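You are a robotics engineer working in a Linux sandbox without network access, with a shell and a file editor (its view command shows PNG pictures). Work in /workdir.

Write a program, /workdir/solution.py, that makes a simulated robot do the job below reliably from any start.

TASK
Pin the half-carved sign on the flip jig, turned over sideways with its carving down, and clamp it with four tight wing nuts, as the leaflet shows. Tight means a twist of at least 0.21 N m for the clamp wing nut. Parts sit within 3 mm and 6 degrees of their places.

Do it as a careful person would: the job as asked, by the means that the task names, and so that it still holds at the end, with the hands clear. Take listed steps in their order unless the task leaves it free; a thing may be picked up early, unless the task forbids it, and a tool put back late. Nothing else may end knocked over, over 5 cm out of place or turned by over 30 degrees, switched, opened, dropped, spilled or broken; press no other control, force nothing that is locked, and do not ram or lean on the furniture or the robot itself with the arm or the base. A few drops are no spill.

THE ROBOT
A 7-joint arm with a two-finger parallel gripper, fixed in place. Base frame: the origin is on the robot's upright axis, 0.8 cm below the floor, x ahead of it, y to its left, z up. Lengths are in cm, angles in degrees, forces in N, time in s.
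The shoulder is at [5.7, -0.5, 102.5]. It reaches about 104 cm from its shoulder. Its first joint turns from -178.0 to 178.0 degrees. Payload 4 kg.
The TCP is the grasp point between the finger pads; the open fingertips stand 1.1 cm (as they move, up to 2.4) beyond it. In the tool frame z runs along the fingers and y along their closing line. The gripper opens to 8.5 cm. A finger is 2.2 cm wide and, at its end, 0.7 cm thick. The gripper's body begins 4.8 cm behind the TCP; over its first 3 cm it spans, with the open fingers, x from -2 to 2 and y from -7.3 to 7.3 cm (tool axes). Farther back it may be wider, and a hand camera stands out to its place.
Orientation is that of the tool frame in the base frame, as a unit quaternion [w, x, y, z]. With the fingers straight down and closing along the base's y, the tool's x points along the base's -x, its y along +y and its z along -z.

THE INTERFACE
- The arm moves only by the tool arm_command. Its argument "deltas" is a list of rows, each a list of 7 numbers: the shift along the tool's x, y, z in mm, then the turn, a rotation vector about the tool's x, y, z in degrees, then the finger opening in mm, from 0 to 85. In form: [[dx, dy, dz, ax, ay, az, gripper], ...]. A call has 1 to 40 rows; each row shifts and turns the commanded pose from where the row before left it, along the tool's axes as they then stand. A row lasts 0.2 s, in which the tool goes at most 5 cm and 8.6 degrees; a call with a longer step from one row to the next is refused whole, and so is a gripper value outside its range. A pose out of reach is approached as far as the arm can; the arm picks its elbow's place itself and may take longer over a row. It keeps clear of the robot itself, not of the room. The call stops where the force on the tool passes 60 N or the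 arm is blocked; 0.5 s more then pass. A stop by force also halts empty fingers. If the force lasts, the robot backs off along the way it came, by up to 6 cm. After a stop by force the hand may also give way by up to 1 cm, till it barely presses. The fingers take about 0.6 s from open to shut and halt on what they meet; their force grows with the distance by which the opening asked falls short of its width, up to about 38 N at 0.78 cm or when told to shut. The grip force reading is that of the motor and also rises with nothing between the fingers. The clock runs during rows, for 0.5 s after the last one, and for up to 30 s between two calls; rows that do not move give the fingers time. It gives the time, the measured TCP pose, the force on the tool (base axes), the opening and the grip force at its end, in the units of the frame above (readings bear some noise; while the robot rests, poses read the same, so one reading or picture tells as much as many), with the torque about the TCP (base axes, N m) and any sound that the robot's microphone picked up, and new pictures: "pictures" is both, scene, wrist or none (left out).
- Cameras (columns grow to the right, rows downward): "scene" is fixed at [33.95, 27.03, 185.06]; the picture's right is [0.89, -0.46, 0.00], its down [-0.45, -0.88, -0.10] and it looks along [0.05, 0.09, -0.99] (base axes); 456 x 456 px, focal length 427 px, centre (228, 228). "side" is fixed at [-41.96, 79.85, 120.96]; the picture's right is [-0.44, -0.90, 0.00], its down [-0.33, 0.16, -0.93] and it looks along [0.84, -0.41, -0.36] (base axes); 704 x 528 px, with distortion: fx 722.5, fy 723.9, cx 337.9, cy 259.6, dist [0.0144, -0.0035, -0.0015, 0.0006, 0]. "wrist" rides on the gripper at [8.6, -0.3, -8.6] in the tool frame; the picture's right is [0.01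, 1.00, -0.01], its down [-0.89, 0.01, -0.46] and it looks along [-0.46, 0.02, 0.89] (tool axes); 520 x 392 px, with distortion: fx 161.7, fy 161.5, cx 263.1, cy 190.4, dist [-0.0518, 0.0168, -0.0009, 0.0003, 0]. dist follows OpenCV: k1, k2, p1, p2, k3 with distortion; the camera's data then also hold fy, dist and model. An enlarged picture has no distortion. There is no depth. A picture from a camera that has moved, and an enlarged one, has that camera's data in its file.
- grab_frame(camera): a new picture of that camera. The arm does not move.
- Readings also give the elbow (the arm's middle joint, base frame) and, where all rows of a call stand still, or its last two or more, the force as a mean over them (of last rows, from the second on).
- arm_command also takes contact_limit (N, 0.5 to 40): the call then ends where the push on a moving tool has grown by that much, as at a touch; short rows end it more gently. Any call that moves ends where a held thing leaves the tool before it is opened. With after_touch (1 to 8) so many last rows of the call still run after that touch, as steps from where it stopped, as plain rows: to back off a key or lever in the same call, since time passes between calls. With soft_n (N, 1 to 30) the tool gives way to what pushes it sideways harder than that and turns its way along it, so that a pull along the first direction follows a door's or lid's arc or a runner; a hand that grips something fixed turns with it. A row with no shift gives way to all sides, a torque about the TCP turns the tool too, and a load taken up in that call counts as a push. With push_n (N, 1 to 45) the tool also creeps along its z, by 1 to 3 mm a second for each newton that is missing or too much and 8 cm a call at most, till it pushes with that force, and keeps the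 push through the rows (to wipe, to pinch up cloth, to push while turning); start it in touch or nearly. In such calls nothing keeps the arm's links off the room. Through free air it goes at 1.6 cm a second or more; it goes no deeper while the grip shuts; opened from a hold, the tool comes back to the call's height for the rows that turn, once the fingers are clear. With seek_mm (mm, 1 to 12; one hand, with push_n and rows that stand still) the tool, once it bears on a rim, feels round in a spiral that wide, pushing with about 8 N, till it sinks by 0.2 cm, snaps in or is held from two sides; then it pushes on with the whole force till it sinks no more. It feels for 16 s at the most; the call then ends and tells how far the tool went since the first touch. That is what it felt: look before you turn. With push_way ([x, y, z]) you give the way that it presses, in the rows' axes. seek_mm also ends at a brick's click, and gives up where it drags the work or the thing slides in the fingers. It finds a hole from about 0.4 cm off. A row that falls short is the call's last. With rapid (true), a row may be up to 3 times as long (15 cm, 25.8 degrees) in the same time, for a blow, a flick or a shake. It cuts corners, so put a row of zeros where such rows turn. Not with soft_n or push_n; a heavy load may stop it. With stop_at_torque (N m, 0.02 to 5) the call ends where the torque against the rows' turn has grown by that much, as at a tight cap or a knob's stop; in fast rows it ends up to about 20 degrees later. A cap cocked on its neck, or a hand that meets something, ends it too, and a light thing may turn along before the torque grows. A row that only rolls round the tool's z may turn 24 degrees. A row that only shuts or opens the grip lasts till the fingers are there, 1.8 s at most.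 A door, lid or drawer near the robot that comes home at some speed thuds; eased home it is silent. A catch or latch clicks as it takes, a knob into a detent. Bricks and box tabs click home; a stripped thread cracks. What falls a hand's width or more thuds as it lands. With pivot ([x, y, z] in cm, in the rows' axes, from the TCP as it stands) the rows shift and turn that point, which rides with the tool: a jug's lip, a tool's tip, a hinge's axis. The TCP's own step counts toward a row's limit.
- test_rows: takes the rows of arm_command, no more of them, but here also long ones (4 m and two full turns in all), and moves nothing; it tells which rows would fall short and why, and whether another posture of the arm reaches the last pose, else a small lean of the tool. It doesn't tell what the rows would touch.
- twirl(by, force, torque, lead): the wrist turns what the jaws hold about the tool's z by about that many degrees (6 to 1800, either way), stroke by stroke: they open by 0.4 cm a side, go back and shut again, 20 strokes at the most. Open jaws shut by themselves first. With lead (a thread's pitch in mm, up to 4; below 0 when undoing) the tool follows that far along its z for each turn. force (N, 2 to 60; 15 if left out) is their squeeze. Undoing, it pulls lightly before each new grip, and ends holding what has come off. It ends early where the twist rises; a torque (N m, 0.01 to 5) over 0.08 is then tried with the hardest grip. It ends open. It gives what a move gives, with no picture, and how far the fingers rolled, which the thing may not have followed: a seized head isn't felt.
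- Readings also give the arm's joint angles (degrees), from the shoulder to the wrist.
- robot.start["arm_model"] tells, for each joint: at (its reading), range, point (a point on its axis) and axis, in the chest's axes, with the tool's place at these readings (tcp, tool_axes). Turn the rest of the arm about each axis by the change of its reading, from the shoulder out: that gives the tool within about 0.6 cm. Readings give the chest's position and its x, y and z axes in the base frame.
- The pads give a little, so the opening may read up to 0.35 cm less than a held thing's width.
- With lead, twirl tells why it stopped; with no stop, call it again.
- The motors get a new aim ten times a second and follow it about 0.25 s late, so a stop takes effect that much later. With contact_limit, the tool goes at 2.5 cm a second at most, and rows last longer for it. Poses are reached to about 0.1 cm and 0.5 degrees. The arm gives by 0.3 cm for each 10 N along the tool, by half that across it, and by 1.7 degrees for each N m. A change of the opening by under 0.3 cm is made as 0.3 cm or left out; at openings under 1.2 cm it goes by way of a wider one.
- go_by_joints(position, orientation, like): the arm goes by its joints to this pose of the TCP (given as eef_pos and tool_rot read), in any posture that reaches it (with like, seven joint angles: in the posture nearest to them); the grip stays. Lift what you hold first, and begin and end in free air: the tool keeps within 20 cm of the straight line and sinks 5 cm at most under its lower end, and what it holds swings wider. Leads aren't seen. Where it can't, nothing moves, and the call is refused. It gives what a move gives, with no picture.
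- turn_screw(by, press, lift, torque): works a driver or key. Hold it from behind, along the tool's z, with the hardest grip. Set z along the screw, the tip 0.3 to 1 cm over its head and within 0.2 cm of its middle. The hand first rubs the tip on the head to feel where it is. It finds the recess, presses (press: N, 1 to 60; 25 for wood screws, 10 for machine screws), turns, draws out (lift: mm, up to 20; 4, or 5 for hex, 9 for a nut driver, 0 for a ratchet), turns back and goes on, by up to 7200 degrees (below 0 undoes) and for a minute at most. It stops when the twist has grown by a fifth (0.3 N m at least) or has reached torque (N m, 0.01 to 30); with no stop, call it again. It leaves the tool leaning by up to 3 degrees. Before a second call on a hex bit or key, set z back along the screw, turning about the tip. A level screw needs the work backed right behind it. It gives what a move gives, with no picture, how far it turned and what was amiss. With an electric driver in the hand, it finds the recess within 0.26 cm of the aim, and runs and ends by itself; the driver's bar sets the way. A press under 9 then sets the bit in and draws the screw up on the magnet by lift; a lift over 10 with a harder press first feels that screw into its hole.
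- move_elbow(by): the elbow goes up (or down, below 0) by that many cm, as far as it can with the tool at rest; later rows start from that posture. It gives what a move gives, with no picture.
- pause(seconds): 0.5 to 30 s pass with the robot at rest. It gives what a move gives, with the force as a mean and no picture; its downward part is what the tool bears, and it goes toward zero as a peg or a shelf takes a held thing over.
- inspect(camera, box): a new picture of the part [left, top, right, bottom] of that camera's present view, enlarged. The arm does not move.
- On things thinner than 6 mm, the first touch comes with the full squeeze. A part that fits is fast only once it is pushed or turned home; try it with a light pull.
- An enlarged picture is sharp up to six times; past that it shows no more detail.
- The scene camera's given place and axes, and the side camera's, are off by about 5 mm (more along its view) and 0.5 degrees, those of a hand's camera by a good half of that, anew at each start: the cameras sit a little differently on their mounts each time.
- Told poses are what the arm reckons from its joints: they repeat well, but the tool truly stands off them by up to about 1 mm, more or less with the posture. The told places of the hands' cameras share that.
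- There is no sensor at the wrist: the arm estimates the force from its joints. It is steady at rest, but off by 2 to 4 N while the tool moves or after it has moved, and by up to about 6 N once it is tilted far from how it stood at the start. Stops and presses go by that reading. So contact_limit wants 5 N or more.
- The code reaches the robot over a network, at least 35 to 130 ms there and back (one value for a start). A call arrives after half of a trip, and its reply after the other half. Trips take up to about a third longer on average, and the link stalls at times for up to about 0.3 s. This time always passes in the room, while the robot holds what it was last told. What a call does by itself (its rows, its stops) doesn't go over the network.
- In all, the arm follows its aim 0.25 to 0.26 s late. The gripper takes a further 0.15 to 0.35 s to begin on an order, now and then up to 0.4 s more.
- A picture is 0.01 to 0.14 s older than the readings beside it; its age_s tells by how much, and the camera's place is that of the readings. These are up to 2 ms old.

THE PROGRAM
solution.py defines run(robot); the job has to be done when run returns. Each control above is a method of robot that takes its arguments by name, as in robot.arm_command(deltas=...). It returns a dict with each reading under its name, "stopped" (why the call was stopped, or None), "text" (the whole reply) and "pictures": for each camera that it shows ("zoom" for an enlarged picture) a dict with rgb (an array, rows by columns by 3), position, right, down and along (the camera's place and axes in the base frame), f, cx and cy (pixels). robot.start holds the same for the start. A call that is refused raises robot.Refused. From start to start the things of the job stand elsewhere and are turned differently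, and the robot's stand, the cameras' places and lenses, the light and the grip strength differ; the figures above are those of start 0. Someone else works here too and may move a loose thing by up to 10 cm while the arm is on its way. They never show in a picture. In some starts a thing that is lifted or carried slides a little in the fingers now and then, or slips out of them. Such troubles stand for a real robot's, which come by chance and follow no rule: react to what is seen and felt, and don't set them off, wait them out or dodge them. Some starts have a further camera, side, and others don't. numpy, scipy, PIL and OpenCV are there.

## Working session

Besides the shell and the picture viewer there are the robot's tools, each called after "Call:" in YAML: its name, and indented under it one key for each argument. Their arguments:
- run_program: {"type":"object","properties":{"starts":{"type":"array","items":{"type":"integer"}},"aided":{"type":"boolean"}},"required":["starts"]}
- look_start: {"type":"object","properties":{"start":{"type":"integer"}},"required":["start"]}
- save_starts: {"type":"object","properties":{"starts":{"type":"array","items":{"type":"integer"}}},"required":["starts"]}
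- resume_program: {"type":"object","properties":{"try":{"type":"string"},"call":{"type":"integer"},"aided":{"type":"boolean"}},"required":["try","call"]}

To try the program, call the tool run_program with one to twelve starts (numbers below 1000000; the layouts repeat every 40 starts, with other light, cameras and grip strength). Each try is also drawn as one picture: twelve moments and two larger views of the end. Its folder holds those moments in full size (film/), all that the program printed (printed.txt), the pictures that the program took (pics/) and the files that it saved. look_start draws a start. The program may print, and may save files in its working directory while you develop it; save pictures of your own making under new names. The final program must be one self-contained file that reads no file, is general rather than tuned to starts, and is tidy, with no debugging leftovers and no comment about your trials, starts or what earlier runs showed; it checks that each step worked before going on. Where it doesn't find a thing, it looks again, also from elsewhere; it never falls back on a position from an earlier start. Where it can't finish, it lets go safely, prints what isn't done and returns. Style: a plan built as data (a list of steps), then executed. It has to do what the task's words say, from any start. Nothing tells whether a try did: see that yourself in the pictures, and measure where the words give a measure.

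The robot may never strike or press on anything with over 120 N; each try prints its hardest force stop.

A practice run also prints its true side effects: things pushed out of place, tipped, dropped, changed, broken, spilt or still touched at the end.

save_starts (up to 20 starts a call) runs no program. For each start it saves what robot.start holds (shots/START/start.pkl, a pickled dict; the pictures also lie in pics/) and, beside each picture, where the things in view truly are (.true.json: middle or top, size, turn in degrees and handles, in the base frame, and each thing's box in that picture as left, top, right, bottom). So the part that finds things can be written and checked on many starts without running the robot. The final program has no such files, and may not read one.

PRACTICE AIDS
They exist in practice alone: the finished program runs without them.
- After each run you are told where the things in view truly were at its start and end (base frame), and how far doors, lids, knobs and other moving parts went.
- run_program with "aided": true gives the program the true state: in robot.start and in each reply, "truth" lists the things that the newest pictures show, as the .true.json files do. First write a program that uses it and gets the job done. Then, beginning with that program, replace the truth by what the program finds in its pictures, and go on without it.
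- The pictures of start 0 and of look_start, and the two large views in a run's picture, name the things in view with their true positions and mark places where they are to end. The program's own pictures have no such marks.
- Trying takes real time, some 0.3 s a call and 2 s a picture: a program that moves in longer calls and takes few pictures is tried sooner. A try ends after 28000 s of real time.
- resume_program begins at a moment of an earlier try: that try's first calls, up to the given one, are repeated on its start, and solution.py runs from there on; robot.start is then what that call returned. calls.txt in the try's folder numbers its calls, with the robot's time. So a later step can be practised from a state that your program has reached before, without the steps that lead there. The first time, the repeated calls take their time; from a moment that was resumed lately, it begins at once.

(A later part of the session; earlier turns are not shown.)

```bash
cd /workdir && wc -l src/*.py exp/*.py tools/*.py && cat src/00_head.py src/10_geometry.py src/20_models.py
```

```text
   21 src/00_head.py
  210 src/10_geometry.py
   87 src/20_models.py
  240 src/30_vision.py
  176 src/40_arm.py
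  229 src/50_bench.py
  300 src/60_parts.py
   32 exp/collect.py
   42 exp/devbase.py
   71 exp/lib0.py
   25 exp/t_pin.py
    7 exp/t_survey.py
    8 tools/ed.py
   66 tools/lab.py
   16 tools/mont.py
   24 tools/pic.py
   22 tools/rec.py
   16 tools/truth.py
   17 tools/tune.py
 1609 total
"""Pin a half-carved sign on its flip jig, carving down, and clamp it with four wing nuts.

Every thing of the job has a small solid model. Things are found, and each step is checked, by
fitting the edges of these models to the pictures; the same models keep the hand clear of the
things. Lengths are in cm, angles in degrees, and a pose is a 4 x 4 matrix in the base frame.
"""
from collections import namedtuple
from functools import lru_cache
from itertools import islice, product

import cv2
import numpy as np
from scipy.linalg import block_diag
from scipy.spatial import ConvexHull
from scipy.spatial.transform import Rotation


class Trouble(Exception):
    """A step did not come out as it should."""


# ---------------------------------------------------------------- geometry

X, Y, Z = np.eye(3)
norm = np.linalg.norm
inv = np.linalg.inv


def unit(v):
    return v / (norm(v, axis=-1, keepdims=True) + 1e-12)


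def wrap(angle, period=360):
    return (angle + period / 2) % period - period / 2


def heading(v):
    return np.degrees(np.arctan2(v[1], v[0]))


def toward(angle):
    return np.array([np.cos(np.radians(angle)), np.sin(np.radians(angle)), 0.0])


def angle_between(a, b):
    return np.degrees(np.arctan2(norm(np.cross(a, b)), a @ b))


def frame(rotation, origin):
    pose = np.eye(4)
    pose[:3, :3], pose[:3, 3] = rotation, origin
    return pose


def shift(v):
    return frame(np.eye(3), v)


def turn(axis, angle, about=(0, 0, 0)):
    rotation = cv2.Rodrigues(unit(np.asarray(axis, float)) * np.radians(angle))[0]
    return frame(rotation, about - rotation @ about)


def swing(a, b, about=(0, 0, 0)):
    """The shortest turn that takes direction a to direction b."""
    return turn(np.cross(a, b), angle_between(a, b), about)


def turn_vector(a, b):
    """The turn from pose a to pose b in the axes of a, in degrees."""
    return Rotation.from_matrix(a[:3, :3].T @ b[:3, :3]).as_rotvec(degrees=True)


def between(a, b, share):
    """The pose that lies this share of the way from pose a to pose b."""
    spin = turn_vector(a, b)
    return shift(share * (b[:3, 3] - a[:3, 3])) @ a @ turn(spin, share * norm(spin))


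def apply(pose, points):
    return np.asarray(points) @ pose[:3, :3].T + pose[:3, 3]


def standing(origin, yaw):
    return shift(origin) @ turn(Z, yaw)


def box(xs, ys, zs):
    return np.array(list(product(xs, ys, zs)), float)


def both(half):
    return -half, half


def arc(radius, centre, start=0, stop=360, steps=24):
    return np.array([centre + radius * toward(a) for a in np.linspace(start, stop, steps + 1)])


def lathe(profile, x=0.0, y=0.0, steps=24):
    """The corners of a round solid with this profile of (radius, height) pairs."""
    return np.vstack([arc(r, (x, y, z), steps=steps)[:-1] for r, z in profile])


def closed(points):
    return np.vstack([points, points[:1]])


def spaced(a, b, step):
    """Evenly spaced points on the line from a to b."""
    count = max(1, round(norm(b - a) / step))
    return a + np.outer((np.arange(count) + 0.5) / count, b - a)


class Shape:
    """Convex solids, and lines drawn on their faces as (points, face normal)."""

    def __init__(self, solids, lines=(), step=0.3):
        hulls = [ConvexHull(solid) for solid in solids]
        self.solids = [hull.points[hull.vertices] for hull in hulls]
        self.planes = [np.unique(hull.equations.round(6), axis=0) for hull in hulls]
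        self.corners = np.vstack(self.solids)
        self.middle = (self.corners.min(0) + self.corners.max(0)) / 2
        self.radius = norm(self.corners - self.middle, axis=1).max()
        rows = []
        for k, hull in enumerate(hulls):
            normals = hull.equations[:, :3]
            own = np.vstack([
                self.edge(*hull.points[np.intersect1d(hull.simplices[i], hull.simplices[j])],
                          normals[i], normals[j], step)
                for i, near in enumerate(hull.neighbors) for j in near
                if i < j and normals[i] @ normals[j] < 0.9999])
            rows.append(own[self.distance(own[:, :3], skip=k) > 0.005])
        for points, normal in lines:
            rows += [self.edge(a, b, normal, normal, step) for a, b in zip(points, points[1:])]
        self.points, self.tangents, self.left, self.right, share = np.split(np.vstack(rows), [3, 6, 9, 12], 1)
        self.share = share[:, 0]
        self.sharp = np.abs(np.sum(self.left * self.right, axis=1) - 0.85) > 0.1499

    @staticmethod
    def edge(a, b, left, right, step):
        """Samples of an edge: point, tangent, the normals on its two sides, share of the length."""
        points = spaced(a, b, step)
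        rest = np.r_[unit(b - a), left, right, np.sqrt(norm(b - a) / len(points) / step)]
        return np.hstack([points, np.tile(rest, (len(points), 1))])

    def distance(self, points, skip=None):
        nearest = np.full(len(points), np.inf)
        for k, planes in enumerate(self.planes):
            if k != skip:
                nearest = np.minimum(nearest, (points @ planes[:, :3].T + planes[:, 3]).max(axis=1))
        return nearest

    def hides(self, points, eye):
        """Which of the points lie behind a solid, as seen from the eye."""
        hidden = np.zeros(len(points), bool)
        for planes in self.planes:
            outside = points @ planes[:, :3].T + planes[:, 3] + 0.01
            rate = planes[:, :3] @ eye + planes[:, 3] + 0.01 - outside + 1e-12
            crossing = -outside / rate
            enter = np.where(rate < 0, crossing, 0).max(axis=1, initial=0)
            hidden |= enter < np.where(rate > 0, crossing, 1).min(axis=1, initial=1)
        return hidden

    def seen_from(self, eye):
        """The numbers of the edge samples that show from the eye."""
        sight = eye - self.points
        left, right = np.sum(sight * self.left, axis=1) > 0, np.sum(sight * self.right, axis=1) > 0
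        facing = np.flatnonzero((left ^ right) | (left & self.sharp))
        return facing[~self.hides(self.points[facing], eye)]


class Thing:
    """A shape at a pose and a scale, with a score of how well the pictures bear that out."""

    def __init__(self, shape, pose, scale=1.0):
        self.shape, self.pose, self.scale, self.score = shape, pose, scale, 0.0

    def at(self, pose):
        return Thing(self.shape, pose, self.scale)

    @property
    def origin(self):
        return self.pose[:3, 3]

    @property
    def middle(self):
        return self.to_base(self.shape.middle)

    @property
    def corners(self):
        return self.to_base(self.shape.corners)

    @property
    def radius(self):
        return self.shape.radius * self.scale

    @property
    def tilt(self):
        return angle_between(self.pose[:3, 2], Z)

    def to_base(self, points):
        return apply(self.pose, np.asarray(points) * self.scale)

    def to_own(self, points):
        return (points - self.origin) @ self.pose[:3, :3] / self.scale

    def place(self, point):
        """The pose with this thing's axes at one of its points."""
        return frame(self.pose[:3, :3], self.to_base(point))

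    def distance(self, points):
        return self.shape.distance(self.to_own(points)) * self.scale

    def hides(self, points, eye):
        hidden = np.zeros(len(points), bool)
        near = norm(np.cross(unit(points - eye), self.middle - eye), axis=1) < self.radius
        if near.any():
            hidden[near] = self.shape.hides(self.to_own(points[near]), self.to_own(eye))
        return hidden

    def seen_from(self, eye, screens=()):
        chosen = self.shape.seen_from(self.to_own(eye))
        for screen in screens:
            chosen = chosen[~screen.hides(self.to_base(self.shape.points[chosen]), eye)]
        return chosen

    def edges(self, chosen):
        return self.to_base(self.shape.points[chosen]), self.shape.tangents[chosen] @ self.pose[:3, :3].T


# ---------------------------------------------------------------- models, at scale 1

JIG_HEIGHT, RISER_HEIGHT, RISER_HALF_WIDTH = 5.66, 3.66, 5.6
STUD_HEIGHT = 2.73
STUDS = [(3.8, 10.0), (-3.8, -10.0), (-3.8, 10.0), (3.8, -10.0)]
HOLES = [(0.0, 6.6), (0.0, -6.6)]
ARROWS = np.array([(x, -10.2, -RISER_HEIGHT) for x in (-8.2, -7.75, 7.75, 8.2)])
SIGN_HALF = np.array([8.0, 7.5, 0.6])
PIN_LENGTH, PIN_DEPTH = 4.0, 1.2
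CLAMP_HALF_WIDTH, CLAMP_HALF_LENGTH, CLAMP_STEP, CLAMP_HEIGHT = 1.475, 3.29, 1.24, 1.95
NUT_WING, NUT_HEIGHT = 1.44, 1.28
PITCH = 0.125
BOARD_HEIGHT = 1.7
BOARD_HOLES, BOARD_HOLE_DEPTH = [(4.5, -10.5), (-4.5, -10.5)], 1.2
PAD_HALF_WIDTH = 1.1

JIG = Shape(
    [box(both(10), both(14), (-JIG_HEIGHT, -RISER_HEIGHT)), box(both(RISER_HALF_WIDTH), both(13.6), (-RISER_HEIGHT, 0))]
    + [lathe([(0.385, 0), (0.385, STUD_HEIGHT - 0.08), (0.315, STUD_HEIGHT)], x, y, 12) for x, y in STUDS],
    [(arc(0.3, (x, y, 0)), Z) for x, y in HOLES], step=0.5)

SIGN = Shape(
    [box(*map(both, SIGN_HALF))],
    [(arc(0.3, (x, y, side * 0.6), steps=16), side * Z) for x, y in HOLES for side in (1, -1)]
    + [(closed(np.vstack([arc(5.62, (0, -0.1, 0.6), 45, 135, 12), box([-6.8], (3.87, -5.45), [0.6]),
                          box([6.8], (-5.45, 3.87), [0.6])])), Z)], step=0.3)

PIN = Shape([lathe([(0.225, 0), (0.295, 0.2), (0.295, PIN_LENGTH - 0.2), (0.225, PIN_LENGTH)], steps=16)], step=0.1)

CLAMP = Shape(
    [box(both(CLAMP_HALF_WIDTH), both(CLAMP_HALF_LENGTH), (CLAMP_STEP, CLAMP_HEIGHT)),
     box(both(CLAMP_HALF_WIDTH), (-2.79, 2.46), (0, CLAMP_STEP))],
    [(closed(np.vstack([arc(0.44, (0, 1.69, z), 0, 180, 8), arc(0.44, (0, -1.69, z), 180, 360, 8)])), normal)
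     for z, normal in ((CLAMP_HEIGHT, Z), (0, -Z))], step=0.17)

NUT = Shape(
    [lathe([(1.395, 0), (1.395, 0.16), (0.74, 0.4)]), lathe([(0.72, 0.35), (0.57, 1.15)], steps=20)]
    + [[(side * x, y, z) for y in both(0.19) for x, z in
        ((0.5, 0.3), (1.3, 0.15), (NUT_WING, 0.85), (NUT_WING, 1.1), (1.21, 1.25), (0.88, NUT_HEIGHT), (0.5, 1.0))]
       for side in (1, -1)],
    [(arc(0.39, (0, 0, 1.15), steps=16), Z), (arc(0.39, (0, 0, 0), steps=16), -Z)], step=0.14)

BOARD = Shape([box(both(10), both(13.5), (-BOARD_HEIGHT, 0))], step=0.6)

LEAFLET = Shape([[(x, y + back, z) for x in both(21) for y, z in ((0, 0.2), (15.4, 26.5)) for back in (0, 0.1)]], step=1.0)


def fingertip(opening):
    """How far the fingertips stand beyond the TCP."""
    return np.sqrt(5.75 ** 2 - (opening / 2 - 0.55) ** 2) - 3.3


def finger_solids(opening):
    """The pad, its backing and the links of each finger, in the tool frame."""
    inner, tip = opening / 2, fingertip(opening)
    knuckle, back = 6.1 + 0.135 * opening, -6.3 - 0.27 * opening
    outline = [(inner, tip - 3.8), (inner + 2.1, tip - 4.3), (inner + 2.5 + 0.06 * opening, tip - 4.8),
               (knuckle, back + 0.3), (knuckle, back - 0.4), (4.2, -9), (0, -9), (0, -4.8)]
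    finger = [box(both(PAD_HALF_WIDTH), (inner, inner + 0.7), (tip - 3.75, tip)),
              box(both(0.75), (inner + 0.7, inner + 1.3), (tip - 4.2, tip - 0.55)),
              np.array([(x, y, z) for y, z in outline for x in both(1.45 if y > inner + 2 else 1.95)])]
    return [solid * (1, side, 1) for solid in finger for side in (1, -1)]


@lru_cache(maxsize=None)
def hand_shape(opening):
    """The gripper with its cameras and the wrist."""
    body = [lathe([(4.0, -9.3), (4.0, -25)], steps=10), lathe([(4.0, -25), (5.6, -29), (5.6, -35)], steps=8),
            box((-4.8, 11.8), both(2.2), (-12.8, -7.8)), box((3, 8.4), both(4.7), (-18, -14))]
    return Shape(finger_solids(opening) + body, step=1.5)


@lru_cache(maxsize=None)
def fingers_shape(opening):
    return Shape(finger_solids(opening), step=1.5)


def pads_shape(opening):
    """The two finger pads in detail, as a mark for the hand camera."""
    tip, inner = fingertip(opening), opening / 2
    corner = arc(0.55, (PAD_HALF_WIDTH - 0.55, tip - 0.55, 0), 0, 90, 5)[:, :2]
    outline = [(side * x, z) for x, z in (*corner, (PAD_HALF_WIDTH, tip - 3.75)) for side in (1, -1)]
    return Shape([[(x, side * y, z) for x, z in outline for y in (inner, inner + 0.65)] for side in (1, -1)],
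                 [(box([PAD_HALF_WIDTH], [side * (inner + 0.15)], (tip - 3.75, tip - 0.55)), X) for side in (1, -1)],
                 step=0.15)
```

```bash
cd /workdir && cat src/30_vision.py
```

```text
# ---------------------------------------------------------------- pictures and model fitting

class Camera:
    """A camera, with the correction of its told pose and the doubt about that pose."""

    def __init__(self, name, picture, doubt):
        self.name, self.lens, self.doubt, self.fix = name, picture, doubt, np.eye(4)

    def window(self, pose, points):
        """The box round these points in the camera's whole picture, shaped like that picture."""
        lens = self.lens
        size = np.array(lens["rgb"].shape[1::-1], float)
        seen = apply(inv(pose @ self.fix), points)
        flat = np.clip(seen[:, :2] / np.maximum(seen[:, 2:], 1), -2, 2)
        square = np.sum(flat ** 2, axis=1, keepdims=True)
        k1, k2 = lens.get("dist", (0, 0))[:2]
        pixels = np.clip(lens["f"] * flat * (1 + k1 * square + k2 * square ** 2) + (lens["cx"], lens["cy"]), 0, size)
        half = size * np.clip((np.ptp(pixels, axis=0) / size).max(), 1 / 6, 0.98) / 2
        middle = np.clip((pixels.min(0) + pixels.max(0)) / 2, half, size - half)
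        return [round(float(v)) for v in (*(middle - half), *(middle + half))]


def told_pose(picture):
    axes = np.column_stack([picture["right"], picture["down"], picture["along"]])
    return frame(Rotation.from_matrix(axes).as_matrix(), picture["position"])


def sample(image, pixels):
    pixels = pixels.astype(np.float32)
    return cv2.remap(image, pixels[..., 0], pixels[..., 1], cv2.INTER_LINEAR, borderMode=cv2.BORDER_REPLICATE)


def edge_strength(slope):
    """How surely a slope of log colour per pixel is an edge, from 0 to 1."""
    return np.clip((slope - 0.008) / 0.03, 0, 1) * (0.7 + 0.3 * np.minimum(slope / 0.2, 1))


class View:
    """A picture without distortion; screens are things that may hide others in it."""

    def __init__(self, camera, picture, screens=()):
        self.camera, self.told, self.screens = camera, told_pose(picture), list(screens)
        self.focal, self.centre = picture["f"], np.array([picture["cx"], picture["cy"]]) - 0.5
        self.tone = cv2.GaussianBlur(np.log(picture["rgb"].astype(np.float32) + 25), (0, 0), 0.8)
        self.size = np.array(self.tone.shape[1::-1])
        light = np.exp(self.tone[::3])
        self.grain = np.median(norm(light[:, 2:] - light[:, :-2], axis=2)) / 2

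    @property
    def pose(self):
        return self.told @ self.camera.fix

    @property
    def eye(self):
        return self.pose[:3, 3]

    def project(self, points):
        seen = apply(inv(self.pose), points)
        return self.focal * seen[..., :2] / np.maximum(seen[..., 2:], 0.5) + self.centre

    def shows(self, points):
        pixels = self.project(points)
        return np.all((pixels > 3) & (pixels < self.size - 4), axis=-1)

    def colours(self, points):
        return sample(self.tone, self.project(points)[None])[0]

    def at_height(self, points, height):
        """Where the lines of sight through these points pass that height."""
        return self.eye + (points - self.eye) * (height - self.eye[2]) / (points[..., 2:] - self.eye[2])

    def visible(self, thing, screened=True):
        chosen = thing.seen_from(self.eye, self.screens if screened else ())
        return chosen[self.shows(thing.edges(chosen)[0])]

    def find_edges(self, points, tangents, reach):
        """For each model edge point: its normal in the picture, and the offset along that normal
        and the strength of the likeliest picture edge within about reach cm of it."""
        pixels = self.project(points)
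        along = unit(self.project(points + 0.01 * tangents) - pixels)
        normals = along[:, ::-1] * (1, -1)
        spread = max(1.2, reach * self.focal / np.median(norm(points - self.eye, axis=1)))
        steps = np.arange(-int(2 * spread) - 3, int(2 * spread) + 4)
        line = pixels[:, None] + steps[:, None] * normals[:, None]
        strips = [sample(self.tone, line + aside * along[:, None]) for aside in (-1.5, 0, 1.5)]
        light = np.exp(sum(strips) / 3)
        rise = norm(light[:, 2:] - light[:, :-2], axis=2) / 2
        slope = (rise - self.grain) / light[:, 1:-1].mean(axis=2) - norm(strips[2] - strips[0], axis=2)[:, 1:-1] / 3
        before, here, after = rise[:, :-2], rise[:, 1:-1], rise[:, 2:]
        strength = edge_strength(slope[:, 1:-1]) * ((here >= before) & (here > after))
        offset = steps[2:-2] + np.clip((after - before) / (2 * (2 * here - before - after) + 1e-6), -0.5, 0.5)
        best = np.arange(len(points)), np.argmax(strength * np.exp(-0.5 * (offset / spread) ** 2), axis=1)
        return normals, offset[best], strength[best], spread

    def support(self, thing, reach=0.04, only=None):
        """The length of the thing's edges that the picture confirms, and the length that should show."""
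        share = thing.shape.share * (1 if only is None else only)
        chosen, least = self.visible(thing), share[self.visible(thing, screened=False)].sum() / 2
        if len(chosen) == 0:
            return 0.0, least
        _, offset, strength, spread = self.find_edges(*thing.edges(chosen), reach)
        return share[chosen] @ (strength * np.exp(-0.5 * (offset / spread) ** 2)), max(share[chosen].sum(), least)


def slack(across=0.0, up=0.0, tilt=0.0, yaw=0.0, size=0.0, axes=np.eye(4)):
    """How far a fit may take a pose: shifts along and turns about these axes, and a change of scale."""
    room = np.diag([*np.broadcast_to(across, 2), up, *np.radians([*np.broadcast_to(tilt, 2), yaw]), size])
    return block_diag(axes[:3, :3], axes[:3, :3], 1) @ room


def nudge(step):
    return frame(cv2.Rodrigues(step[3:6])[0], step[:3])


def adjust(sightings, loose, reach):
    """Fit model edges to pictures. Sightings are (thing, view) pairs; loose gives the slack of
    each thing or camera that may change; reach is how far off the edges may be at first."""
    column = {item: 7 * k for k, item in enumerate(loose)}
    room = block_diag(*loose.values())
    total = np.zeros(len(room))
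    for count, width in enumerate([*np.geomspace(reach, 0.03, 7), 0.02, 0.02]):
        if count % 3 == 0:
            visible = [view.visible(thing) for thing, view in sightings]
        matrix, vector = np.eye(len(room)), -total
        for (thing, view), chosen in zip(sightings, visible):
            if len(chosen) < 4:
                continue
            points, tangents = thing.edges(chosen)
            normals, offset, strength, spread = view.find_edges(points, tangents, width)
            seen = apply(inv(view.pose), points)
            pull = np.column_stack([normals, -np.sum(normals * seen[:, :2], axis=1) / seen[:, 2]])
            pull *= view.focal / seen[:, 2:]
            rows = np.zeros((len(points), len(room)))
            if thing in column:
                push, lever = pull @ view.pose[:3, :3].T, points - thing.origin
                rows[:, column[thing]:][:, :7] = np.column_stack([push, np.cross(lever, push), np.sum(lever * push, 1)])
            if view.camera in column:
                rows[:, column[view.camera]:][:, :6] = -np.column_stack([pull, np.cross(seen, pull)])
            rows = rows @ room
            weight = strength / (1 + (1.5 * offset / spread) ** 2) ** 2 * min(1.0, 150 / len(points))
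            matrix = matrix + rows.T @ (rows * weight[:, None])
            vector = vector + rows.T @ (weight * offset)
        change = np.linalg.solve(matrix, vector)
        total = total + change
        for item, k in column.items():
            step = (room @ change)[k:k + 7]
            if isinstance(item, Camera):
                item.fix = item.fix @ nudge(step)
            else:
                item.pose = shift(item.origin) @ nudge(step) @ shift(-item.origin) @ item.pose
                item.scale *= 1 + step[6]


def rate(thing, views, only=None):
    """The share of the thing's visible edges, or of only some of them, that the views confirm."""
    found, expected = np.sum([view.support(thing, only=only) for view in views], axis=0)
    return found / (expected + 3)


def fit(thing, views, room, reach):
    """A copy of the thing, fitted to the views and rated."""
    fitted = thing.at(thing.pose)
    adjust([(fitted, view) for view in views], {fitted: room}, reach)
    fitted.score = rate(fitted, views)
    return fitted


def best_of(things):
    return max(things, key=lambda thing: thing.score)


def fit_around(thing, views, room, span):
    """Like fit, for a thing that may be up to span from its place."""
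    offsets = [0 * Z] + [0.65 * span * toward(angle) for angle in range(0, 360, 60)]
    return best_of(fit(thing.at(shift(offset) @ thing.pose), views, room, 0.45 * span) for offset in offsets)


class Chart:
    """A view redrawn on a level plane, for searching it for a thing's outline."""

    DIRECTIONS = 12

    def __init__(self, view, middle, half, cell):
        self.view, self.middle, self.cell, self.count = view, middle, cell, int(half / cell)
        steps = np.arange(-self.count, self.count + 1) * cell
        self.points = middle + steps[None, :, None] * X + steps[:, None, None] * Y
        blur = 0.35 * cell * view.focal / norm(middle - view.eye)
        self.tone = sample(cv2.GaussianBlur(view.tone, (0, 0), blur), view.project(self.points))
        self.shown = view.shows(self.points)
        gx, gy = (cv2.Sobel(self.tone, -1, *order, scale=1 / 8) for order in ((1, 0), (0, 1)))
        across = [norm(gx * way[1] - gy * way[0], axis=2).astype(np.float32)
                  for way in map(toward, np.arange(self.DIRECTIONS) * 180 / self.DIRECTIONS)]
        self.layers = []
        for k, slope in enumerate(across):
            clean = edge_strength((slope - 2.5 * across[k - self.DIRECTIONS // 2]) / 2) * self.shown
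            self.layers.append(cv2.GaussianBlur(clean, (0, 0), 0.7))

    def flatten(self, points):
        """Chart cells (column, row) at which these points show."""
        return (self.view.at_height(points, self.middle[2]) - self.middle)[:, :2] / self.cell + self.count

    def clear_of(self, things):
        """The cells that show something other than these things."""
        clear = self.shown.astype(np.uint8)
        for thing in things:
            outline = cv2.convexHull(self.flatten(thing.corners).round().astype(np.int32))
            cv2.polylines(cv2.fillConvexPoly(clear, outline, 0), [outline], True, 0, 2)
        return clear.astype(bool)

    def peaks(self, values, blur, apart, floor=0.0):
        """The places where the values peak, highest first."""
        values = cv2.GaussianBlur(values.astype(np.float32), (0, 0), blur / self.cell)
        while values.max() > floor:
            u, v = cv2.minMaxLoc(values)[3]
            cv2.circle(values, (u, v), round(apart / self.cell), 0, -1)
            yield self.points[v, u]

    def slide(self, thing, span):
        """A copy of the thing, slid level by up to span to where its outline matches best."""
        chosen = thing.seen_from(self.view.eye)
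        lengths = np.cumsum(thing.shape.share[chosen] ** 2)
        points, tangents = thing.edges(chosen[np.searchsorted(lengths, np.linspace(0, lengths[-1], 110)[:-1])])
        cells = self.flatten(points)
        layers = np.round(heading((self.flatten(points + 0.01 * tangents) - cells).T) * self.DIRECTIONS / 180)
        reach = int(span / self.cell)
        total = np.zeros((2 * reach + 1,) * 2, np.float32)
        for (u, v), k in zip(np.round(cells).astype(int), layers.astype(int) % self.DIRECTIONS):
            if reach <= min(u, v) and max(u, v) <= 2 * self.count - reach:
                total += self.layers[k][v - reach:v + reach + 1, u - reach:u + reach + 1]
        _, peak, _, (u, v) = cv2.minMaxLoc(total)
        height = (self.view.eye[2] - points[:, 2].mean()) / (self.view.eye[2] - self.middle[2])
        found = thing.at(shift(np.array([u - reach, v - reach, 0]) * self.cell * height) @ thing.pose)
        found.score = peak / len(cells)
        return found

    def search(self, guesses, span, keep):
        """The best matches among the guesses, each slid to its best place."""
        return sorted((self.slide(guess, span) for guess in guesses), key=lambda thing: -thing.score)[:keep]
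```

```bash
cd /workdir && cat src/40_arm.py src/50_bench.py
```

```text
# ---------------------------------------------------------------- the arm

class Arm:
    """Moves the tool and takes pictures; pose, joints and opening are the latest readings."""

    def __init__(self, robot):
        self.robot = robot
        self.read(robot.start)
        self.asked_opening = min(self.opening, 8.5)
        model = robot.start["arm_model"]
        points, axes = np.array([*model["point"], model["tcp"]]), np.array(model["axis"])
        self.shoulder = robot.start["chest position"] + np.array([*points[0, :2], points[1, 2]])
        self.foot = self.shoulder[2] - 28.5
        self.upper, self.fore, self.hand = (abs((points[k + 1] - points[k - 1]) @ axes[k]) for k in (2, 4, 6))
        self.limits = np.array(model["range"])
        self.stretch = self.upper + self.fore - 0.6
        pictures = robot.start["pictures"]
        self.scene = Camera("scene", pictures["scene"], slack(0.6, 1.2, 0.6, 0.6))
        self.wrist = Camera("wrist", pictures["wrist"], slack(0.4, 0.6, 0.4, 0.4))
        self.mount = inv(self.pose) @ told_pose(pictures["wrist"])

    def read(self, reply):
        w, x, y, z = reply["tool_rot"]
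        self.pose = frame(Rotation.from_quat([x, y, z, w]).as_matrix(), reply["eef_pos"])
        self.joints, self.opening = np.array(reply["joint angles"]), reply["width"]
        self.force, self.torque = np.array(reply.get("mean force", reply["ft_force"])), np.array(reply["ft_torque"])
        return reply["stopped"]

    def look(self, camera, points, margin=0.0, screens=()):
        """An enlarged picture of the space round these points."""
        on_hand = camera is self.wrist
        pose = self.pose @ self.mount if on_hand else told_pose(camera.lens)
        points = np.reshape(points, (-1, 1, 3)) + box(both(margin), both(margin), [0]) @ pose[:3, :3].T
        reply = self.robot.inspect(camera=camera.name, box=camera.window(pose, points.reshape(-1, 3)))
        hand = Thing((fingers_shape if on_hand else hand_shape)(round(self.opening, 1)), self.pose)
        return View(camera, reply["pictures"]["zoom"], [hand, *screens])

    def to_wrist(self, pose):
        """The line from the shoulder to the wrist with the tool at this pose."""
        return pose[:3, 3] - self.hand * pose[:3, 2] - self.shoulder

    def posture(self, pose):
        """Joint angles that reach the pose with the elbow high, and how awkward they are; or None."""
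        line = self.to_wrist(pose)
        length = norm(line)
        if length > self.stretch + 0.01 or norm(line[:2]) < 20:
            return None
        side = unit(np.cross(Z, line))
        along = (self.upper ** 2 - self.fore ** 2 + length ** 2) / (2 * length)
        out = np.sqrt(self.upper ** 2 - along ** 2) * np.cross(unit(line), side)
        for swivel in (0, 20, -20, 40, -40):
            elbow = along * unit(line) + apply(turn(line, swivel), out)
            upper, fore = unit(elbow), unit(line - elbow)
            hinge = unit(np.cross(upper, fore))
            first = min(self.ball_angles(np.column_stack([np.cross(hinge, upper), hinge, upper])),
                        key=lambda q: abs(q[2]))
            forearm = np.column_stack([np.cross(hinge, fore), hinge, fore])
            for last in sorted(self.ball_angles(forearm.T @ pose[:3, :3] * (-1, -1, 1)), key=lambda q: abs(q[0])):
                joints = np.array([*first, angle_between(upper, fore), *last]) * (1, 1, -1, 1, -1, 1, -1)
                room = np.minimum(joints - self.limits[:, 0], self.limits[:, 1] - joints).min()
                if room > 6 and abs(joints[4]) < 125:
                    cramped = max(0, 20 - room) + max(0, 20 - abs(joints[5]))
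                    return joints, abs(swivel) / 20 + cramped / 10 + (joints[6] / 130) ** 2
        return None

    @staticmethod
    def ball_angles(r):
        """Both sets of turns about z, y and z that make up a rotation."""
        a, b, c = heading(r[:2, 2]), angle_between(r[:, 2], Z), heading((-r[2, 0], r[2, 1]))
        return [(a, b, c), (wrap(a + 180), -b, wrap(c + 180))]

    def leaned(self, pose, about, spare=0.0):
        """The pose, leaned about a point as little as brings it within reach."""
        axis = np.cross(about - self.shoulder, Z)
        for angle in np.arange(0, 60, 0.5):
            leaned = turn(axis, angle, about) @ pose
            if norm(self.to_wrist(leaned)) <= self.stretch - spare:
                break
        return leaned

    def drawn_in(self, pose):
        """The pose, shifted level toward the robot if it is out of reach."""
        line = self.to_wrist(pose)
        excess = norm(line[:2]) - np.sqrt(self.stretch ** 2 - line[2] ** 2)
        return shift(-max(excess, 0) * unit(line * (1, 1, 0))) @ pose

    def raised(self, pose, height):
        return self.drawn_in(shift(Z * max(0, height - pose[2, 3])) @ pose)

    def rows(self, start, goal, stride, turning):
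        way, spin = goal[:3, 3] - start[:3, 3], turn_vector(start, goal)
        if norm(spin) < 0.6:
            spin = np.zeros(3)
        count = int(max(norm(way) / stride, norm(spin) / turning)) + 1
        return [[*(10 * way @ (start @ turn(spin, norm(spin) * k / count))[:3, :3] / count), *(spin / count)]
                for k in range(count)]

    def command(self, rows, **options):
        """Run rows of six numbers, or of seven with the opening in cm; tell why they stopped."""
        full = []
        for row in rows:
            self.asked_opening = row[6] if len(row) > 6 else self.asked_opening
            full.append([*map(float, row[:6]), 10 * float(self.asked_opening)])
        for k in range(0, len(full), 40):
            stopped = self.read(self.robot.arm_command(deltas=full[k:k + 40], **options))
            if stopped:
                return stopped
        return None

    def step(self, goal, stride=3.0, turning=7.0, **options):
        return self.command(self.rows(self.pose, goal, stride, turning), **options)

    def move(self, goal, stride=3.0, turning=7.0):
        """Go straight to a pose through free air."""
        for _ in range(3):
            stopped = self.step(goal, stride, turning)
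            if stopped:
                raise Trouble(f"the arm was stopped ({stopped})")
            if self.miss(goal) < 0.25 and norm(turn_vector(self.pose, goal)) < 1.5:
                return
        raise Trouble("the arm fell short of a pose")

    def miss(self, goal):
        return norm(goal[:3, 3] - self.pose[:3, 3])

    def feel(self, goal, limit=7, stride=0.4):
        """Go straight to a pose, but stop at a touch; tell whether there was one."""
        return bool(self.step(goal, stride, 2.0, contact_limit=limit))

    def grip(self, opening):
        self.command([[0] * 6 + [np.clip(opening, 0, 8.5)], [0] * 6])
        return self.opening

    def rise(self, height):
        if self.pose[2, 3] < height - 0.5:
            self.step(self.raised(self.pose, height))

    def can_slide_to(self, goal, most_roll=120):
        """Whether a straight move gets to a pose in its good posture."""
        found = self.posture(goal)
        if found is None:
            return False
        change = np.abs(found[0] - self.joints)
        return found[0][5] * self.joints[5] > 300 and change[2] < 70 and change[4] < 90 and change[6] < most_roll

    def swing_to(self, goal):
        """Go to a pose in free air, in a good posture."""
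        found = self.posture(goal)
        if found is None or self.can_slide_to(goal, 90):
            return self.move(goal)
        if self.can_slide_to(goal, 360):
            self.step(self.pose @ turn(Z, (self.joints[6] - found[0][6]) / 2), turning=8.5)
            return self.move(goal)
        x, y, z, w = map(float, Rotation.from_matrix(goal[:3, :3]).as_quat())
        above = self.drawn_in(shift(5 * Z) @ goal)
        self.rise(self.pose[2, 3] + 5)
        try:
            self.read(self.robot.go_by_joints(position=above[:3, 3].tolist(), orientation=[w, x, y, z],
                                              like=found[0].tolist()))
        except self.robot.Refused:
            self.move(above)
        self.move(goal)

    def travel(self, goal, height):
        """Go to a pose by way of a safe height."""
        self.rise(height)
        self.swing_to(self.raised(goal, height))
        if self.miss(goal) > 0.3:
            self.move(goal)


def hand_down(origin, camera_side):
    """The tool pose with the fingers straight down and the hand camera toward this heading."""
    return standing(origin, camera_side) @ turn(X, 180)


# ---------------------------------------------------------------- finding things

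SURE = {JIG: 0.6, BOARD: 0.55, SIGN: 0.6, LEAFLET: 0.45, CLAMP: 0.6, NUT: 0.45, PIN: 0.45}

COUNT = {PIN: len(HOLES), CLAMP: len(STUDS), NUT: len(STUDS)}

USUAL_LIES = {
    CLAMP: [turn(Z, yaw) for yaw in range(0, 360, 8)],
    NUT: [turn(Z, yaw) for yaw in range(0, 180, 15)],
    PIN: [turn(Z, yaw) @ turn(X, 90) for yaw in range(0, 180, 6)]}
ODD_LIES = {
    CLAMP: [turn(Z, yaw) @ turn(X, pitch) @ turn(Y, roll) for yaw in range(0, 360, 8) for pitch, roll in
            ((0, 90), (0, -90), (0, 180), (22, 0), (-22, 0), (0, 40), (0, -40), (0, 135), (0, -135))],
    NUT: [turn(Z, yaw) @ turn(X, tilt) @ turn(Z, spin) for spin in range(0, 180, 30)
          for tilt in (30, 60, 85, 120, 152, 180) for yaw in range(0, 360 if tilt < 180 else 30, 15)],
    PIN: []}


class Bench:
    """What is known of the things on the bench.

    Loose parts lie about, fitted ones are on the jig, and the held one has its pose in the tool frame.
    """

    def __init__(self, arm):
        self.arm = arm
        self.level, self.scale = arm.foot, None
        self.jig = self.board = self.leaflet = self.sign = self.stand = self.held = None
        self.loose, self.fitted = [], {}

    @property
    def safe_height(self):
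        return self.level + 16.5

    def things(self, but=None):
        known = [self.jig, self.board, self.leaflet, self.stand, self.sign, *self.loose, *self.fitted.values()]
        return [thing for thing in known if thing and thing is not but]

    def carriers(self):
        return [thing for thing in self.things() if thing.shape in (JIG, BOARD, SIGN)]

    def ground(self, spot):
        """The height of what a part would lie on at this spot."""
        column = np.array([(*spot[:2], self.level + z) for z in np.arange(0, 8, 0.04)])
        return max(column[carrier.distance(column) < 0.02, 2].max(initial=self.level) for carrier in self.carriers())

    def settled(self, part, view):
        """The part, shifted along the line of sight to each height at which it could be lying."""
        grounds = {self.ground(part.middle + 3 * toward(angle)) for angle in range(0, 360, 90)} | {self.level}
        for ground in grounds:
            middle = view.at_height(part.middle, ground + part.middle[2] - part.corners[:, 2].min())
            if any(self.ground(middle + 0.4 * toward(angle)) == ground for angle in range(0, 360, 90)):
                yield part.at(shift(middle - part.middle) @ part.pose)

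    def clearance(self, body, but=None, enough=2.0):
        """The distance of a body from the bench top and the things on it."""
        points = body.to_base(np.vstack([body.shape.points, body.shape.corners]))
        least = min(enough, points[:, 2].min() - self.level)
        for thing in self.things(but):
            near = points[norm(points - thing.middle, axis=1) < thing.radius + enough + 2]
            if len(near) and least > -0.5:
                corners = thing.corners
                least = min(least, thing.distance(near).min(), body.distance(corners[::len(corners) // 30 + 1]).min())
        return least

    def charts(self):
        """Charts of the bench: by the scene camera with the arm aside, then by the hand camera."""
        arm = self.arm
        for camera, azimuth, radius in ((arm.scene, -55, 31), (arm.wrist, 10, 52), (arm.wrist, 40, 50),
                                        (arm.wrist, 70, 52)):
            place = np.array([*(arm.shoulder + radius * toward(azimuth))[:2], self.level + 28])
            arm.travel(hand_down(place, azimuth), place[2] - 2)
            view = arm.look(camera, place - 28 * Z, 500)
            middle = view.at_height(view.eye + view.pose[:3, 2], self.level)
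            yield Chart(view, middle, 80 if camera is arm.scene else 45, 0.4)

    def search(self, name, finder, *arguments):
        for chart in self.charts():
            found = finder(chart, *arguments)
            if found:
                return found
        raise Trouble(f"{name} is not to be seen")

    def find_wooden(self, chart, shape, heights, known, attitudes=(np.eye(4),)):
        """A wooden thing, wherever the chart shows warm colours apart from the known things."""
        view, clear = chart.view, chart.clear_of(known)
        scales, size = ([self.scale], 0.0) if self.scale else ([0.94, 1.0, 1.06], 0.03)
        warmth = np.maximum(chart.tone[..., 0] - chart.tone[..., 2] + 0.5, 0) * clear
        guesses = [Thing(shape, standing(view.at_height(spot, self.level + height), yaw) @ attitude, scale)
                   for spot in islice(chart.peaks(warmth, 4, 12), 5) for yaw in range(0, 180, 5)
                   for height, scale, attitude in product(heights, scales, attitudes)]
        room = slack(1, 0.3 if shape is SIGN else 0, 0, 3, size)
        found = [fit(guess, [view], room, 0.6) for guess in chart.search(guesses, 8, 10)
                 if all(norm((guess.origin - other.middle)[:2]) > 12 for other in known)]
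        if not found:
            return None
        rough = best_of(found)
        close = self.arm.look(view.camera, rough.corners, 2)
        best = best_of(fit_around(rough.at(rough.pose @ turn(Z, yaw) @ attitude), [close], room, 1)
                       for yaw in (0, 90, 180, 270) for attitude in attitudes)
        if shape is JIG:
            best = max((best, best.at(best.pose @ turn(Z, 180))), key=lambda jig: redness(close, jig.to_base(ARROWS)))
        return best if rate(best, [close]) > SURE[shape] else None

    def find_leaflet(self, chart):
        """The leaflet on its easel, by its busy print and its outline."""
        green = chart.tone[..., 1]
        print_work = np.abs(green - cv2.GaussianBlur(green, (0, 0), 2)) * chart.clear_of([self.jig])
        spots = [chart.view.at_height(spot, self.level + LEAFLET.middle[2])
                 for spot in islice(chart.peaks(print_work, 8, 20), 3)]
        guesses = [Thing(LEAFLET, standing(spot, heading(spot) - 90 + yaw) @ shift(-LEAFLET.middle))
                   for spot in spots for yaw in range(-45, 46, 3)]
        best = best_of(fit(guess, [chart.view], slack(1, 1, 0, 3), 0.6) for guess in chart.search(guesses, 14, 6))
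        return best if best.score > SURE[LEAFLET] else None

    def calibrate(self):
        """Measure the jig's size and height and the true poses of both cameras, all against each other."""
        arm, wrist, jig = self.arm, self.arm.wrist, self.jig
        from_above = arm.look(arm.scene, jig.corners, 2)
        azimuth = heading(jig.origin - arm.shoulder)
        arm.grip(5.0)
        sightings = []
        for roll, out, aside, up in ((0, -2, 0, 17), (-80, 2, 3, 10), (0, 3, 0, 9), (80, -7, -3, 10)):
            place = jig.origin + out * toward(azimuth) + aside * toward(azimuth + 90) + up * Z
            arm.travel(arm.drawn_in(hand_down(place, azimuth + roll)), place[2])
            view = arm.look(wrist, jig.to_base(box(both(7), both(12), (0, 3))), 1)
            if not sightings:
                jig = fit_around(jig, [view], slack(1, 2, 0, 2), 2)
            sightings.append((jig, view))
            if roll == 0:
                pads = Thing(pads_shape(arm.asked_opening + 0.025), arm.pose)
                of_pads = arm.look(wrist, pads.corners, 0.7)
                of_pads.screens = []

        def try_fix(offset):
            wrist.fix = shift(offset)
            adjust([(pads, of_pads)], {wrist: wrist.doubt}, 0.25)
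            return rate(pads, [of_pads]), wrist.fix

        wrist.fix = max(map(try_fix, product((-0.45, 0, 0.45), repeat=3)), key=lambda result: result[0])[1]
        views = [view for _, view in sightings]
        room = slack(1, 1, 0.1, 2, 0.03)
        jig = fit_around(jig, views, room, 1)
        for reach in (0.4, 0.2):
            adjust([(jig, view) for view in views] + [(pads, of_pads)], {jig: room, wrist: wrist.doubt}, reach)
        if min(rate(jig, [view]) for view in views) < SURE[JIG]:
            raise Trouble("the hand camera's pictures of the jig don't agree")
        self.jig, self.scale = jig.at(swing(jig.pose[:3, 2], Z, jig.origin) @ jig.pose), jig.scale
        self.level = jig.origin[2] - JIG_HEIGHT * jig.scale
        seen = fit_around(self.jig, [from_above], slack(2, 2, 0.3, 2), 3)
        arm.scene.fix = inv(from_above.told) @ self.jig.pose @ inv(seen.pose) @ from_above.pose

    def recognise(self, views, spot, shapes, span):
        """The small part that shows at a spot, however it lies."""
        first = views[0]
        chart = Chart(first, spot, span + 6, 0.1)
        sight = spot + np.outer(np.linspace(-4, 4, 25), unit(first.eye - spot))
        room = slack(0.5, 0.5 if len(views) > 1 else 0.03, 8, 10)
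        found = []
        for lies, keep in ((USUAL_LIES, 4), (ODD_LIES, 14)):
            for shape in shapes:
                guesses = [Thing(shape, shift(spot) @ attitude @ shift(-shape.middle), self.scale)
                           for attitude in lies[shape]]
                found += [fit(part, views, room, 0.25) for guess in chart.search(guesses, span, keep)
                          if guess.distance(sight).min() < 0.6 for part in self.settled(guess, first)]
            found = [part for part in found if part.score > SURE[part.shape]]
            if any(map(plain, found)):
                break
        return best_of(found) if found else None

    def find_bright_parts(self, chart):
        """The clamps and nuts that aren't known yet, by the spots that are brighter than the bench top."""
        known = [thing for thing in self.things() if thing.shape in (CLAMP, NUT)]
        bright, way = chart.tone.min(axis=2), chart.points - self.arm.shoulder
        within = (np.abs(norm(way[..., :2], axis=2) - 64) < 34) & (way[..., 1] > -0.45 * way[..., 0])
        bare = within & chart.clear_of(self.things())
        bare &= np.abs(bright - np.median(bright[bare & (norm(chart.points - self.board.origin, axis=2) < 25)])) < 0.3
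        total, weight = (cv2.GaussianBlur(layer.astype(np.float32), (0, 0), 15) for layer in (bright * bare, bare))
        excess = np.clip(bright - (total + 1e-4) / (weight + 1e-5), 0, 0.5)
        parts = []
        for spot in islice(chart.peaks(excess * (within & chart.clear_of([self.leaflet, *known])), 0.8, 2, 0.03), 40):
            spot = chart.view.at_height(spot, self.ground(spot) + 1)
            certain = [part.shape for part in known] + [part.shape for part in parts if plain(part)]
            missing = [shape for shape in (CLAMP, NUT) if certain.count(shape) < COUNT[shape]]
            if missing and all(part.distance(spot[None])[0] > 0.7 for part in parts):
                part = self.recognise([self.arm.look(chart.view.camera, spot, 6.5, self.things())], spot, missing, 3)
                if part and all(norm((part.middle - other.middle)[:2]) > 1.5 for other in known + parts):
                    parts.append(part)
        return parts

    def find_standing_pins(self, chart):
        """The pins that stand in the holes of the clamp board."""
        pins = []
        for (x, y), end in product(BOARD_HOLES, (1, -1)):
            pin = Thing(PIN, self.board.place((x, end * y, -BOARD_HOLE_DEPTH)), self.scale)
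            view = self.arm.look(chart.view.camera, pin.middle, 3, self.things())
            pins.append(fit_around(pin, [view], slack(0.5, 0, 1), 0.6))
        return [pin for pin in pins if pin.score > SURE[PIN]]

    def find_loose(self, chart, wanted):
        """Take stock of the loose parts anew; give those of the wanted shape."""
        if chart.view.camera is self.arm.scene:
            self.loose = []
        found = self.find_bright_parts(chart) + (self.find_standing_pins(chart) if wanted is PIN else [])
        for part in sorted(found, key=lambda part: -part.score):
            if sum(thing.shape is part.shape for thing in self.things()) < COUNT[part.shape]:
                self.loose.append(part)
        return [part for part in self.loose if part.shape is wanted]


def plain(thing):
    """Whether a thing shows so well that no other reading of the pictures need be tried."""
    return thing.score > SURE[thing.shape] + 0.15


def redness(view, points):
    colours = view.colours(points)
    return (colours[:, 0] - 2 * colours[:, 1] + colours[:, 2]).max()


def survey(bench):
    """Find the jig, measure the cameras on it, and find the boards beside it."""
    bench.jig = bench.search("the jig", bench.find_wooden, JIG, [JIG_HEIGHT], [])
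    bench.calibrate()
    bench.board = bench.search("the clamp board", bench.find_wooden, BOARD, [BOARD_HEIGHT * bench.scale], [bench.jig])
    bench.leaflet = bench.search("the leaflet", bench.find_leaflet)
    bench.sign = bench.search("the sign", bench.find_wooden, SIGN, [6.3], [bench.jig, bench.board, bench.leaflet])
```

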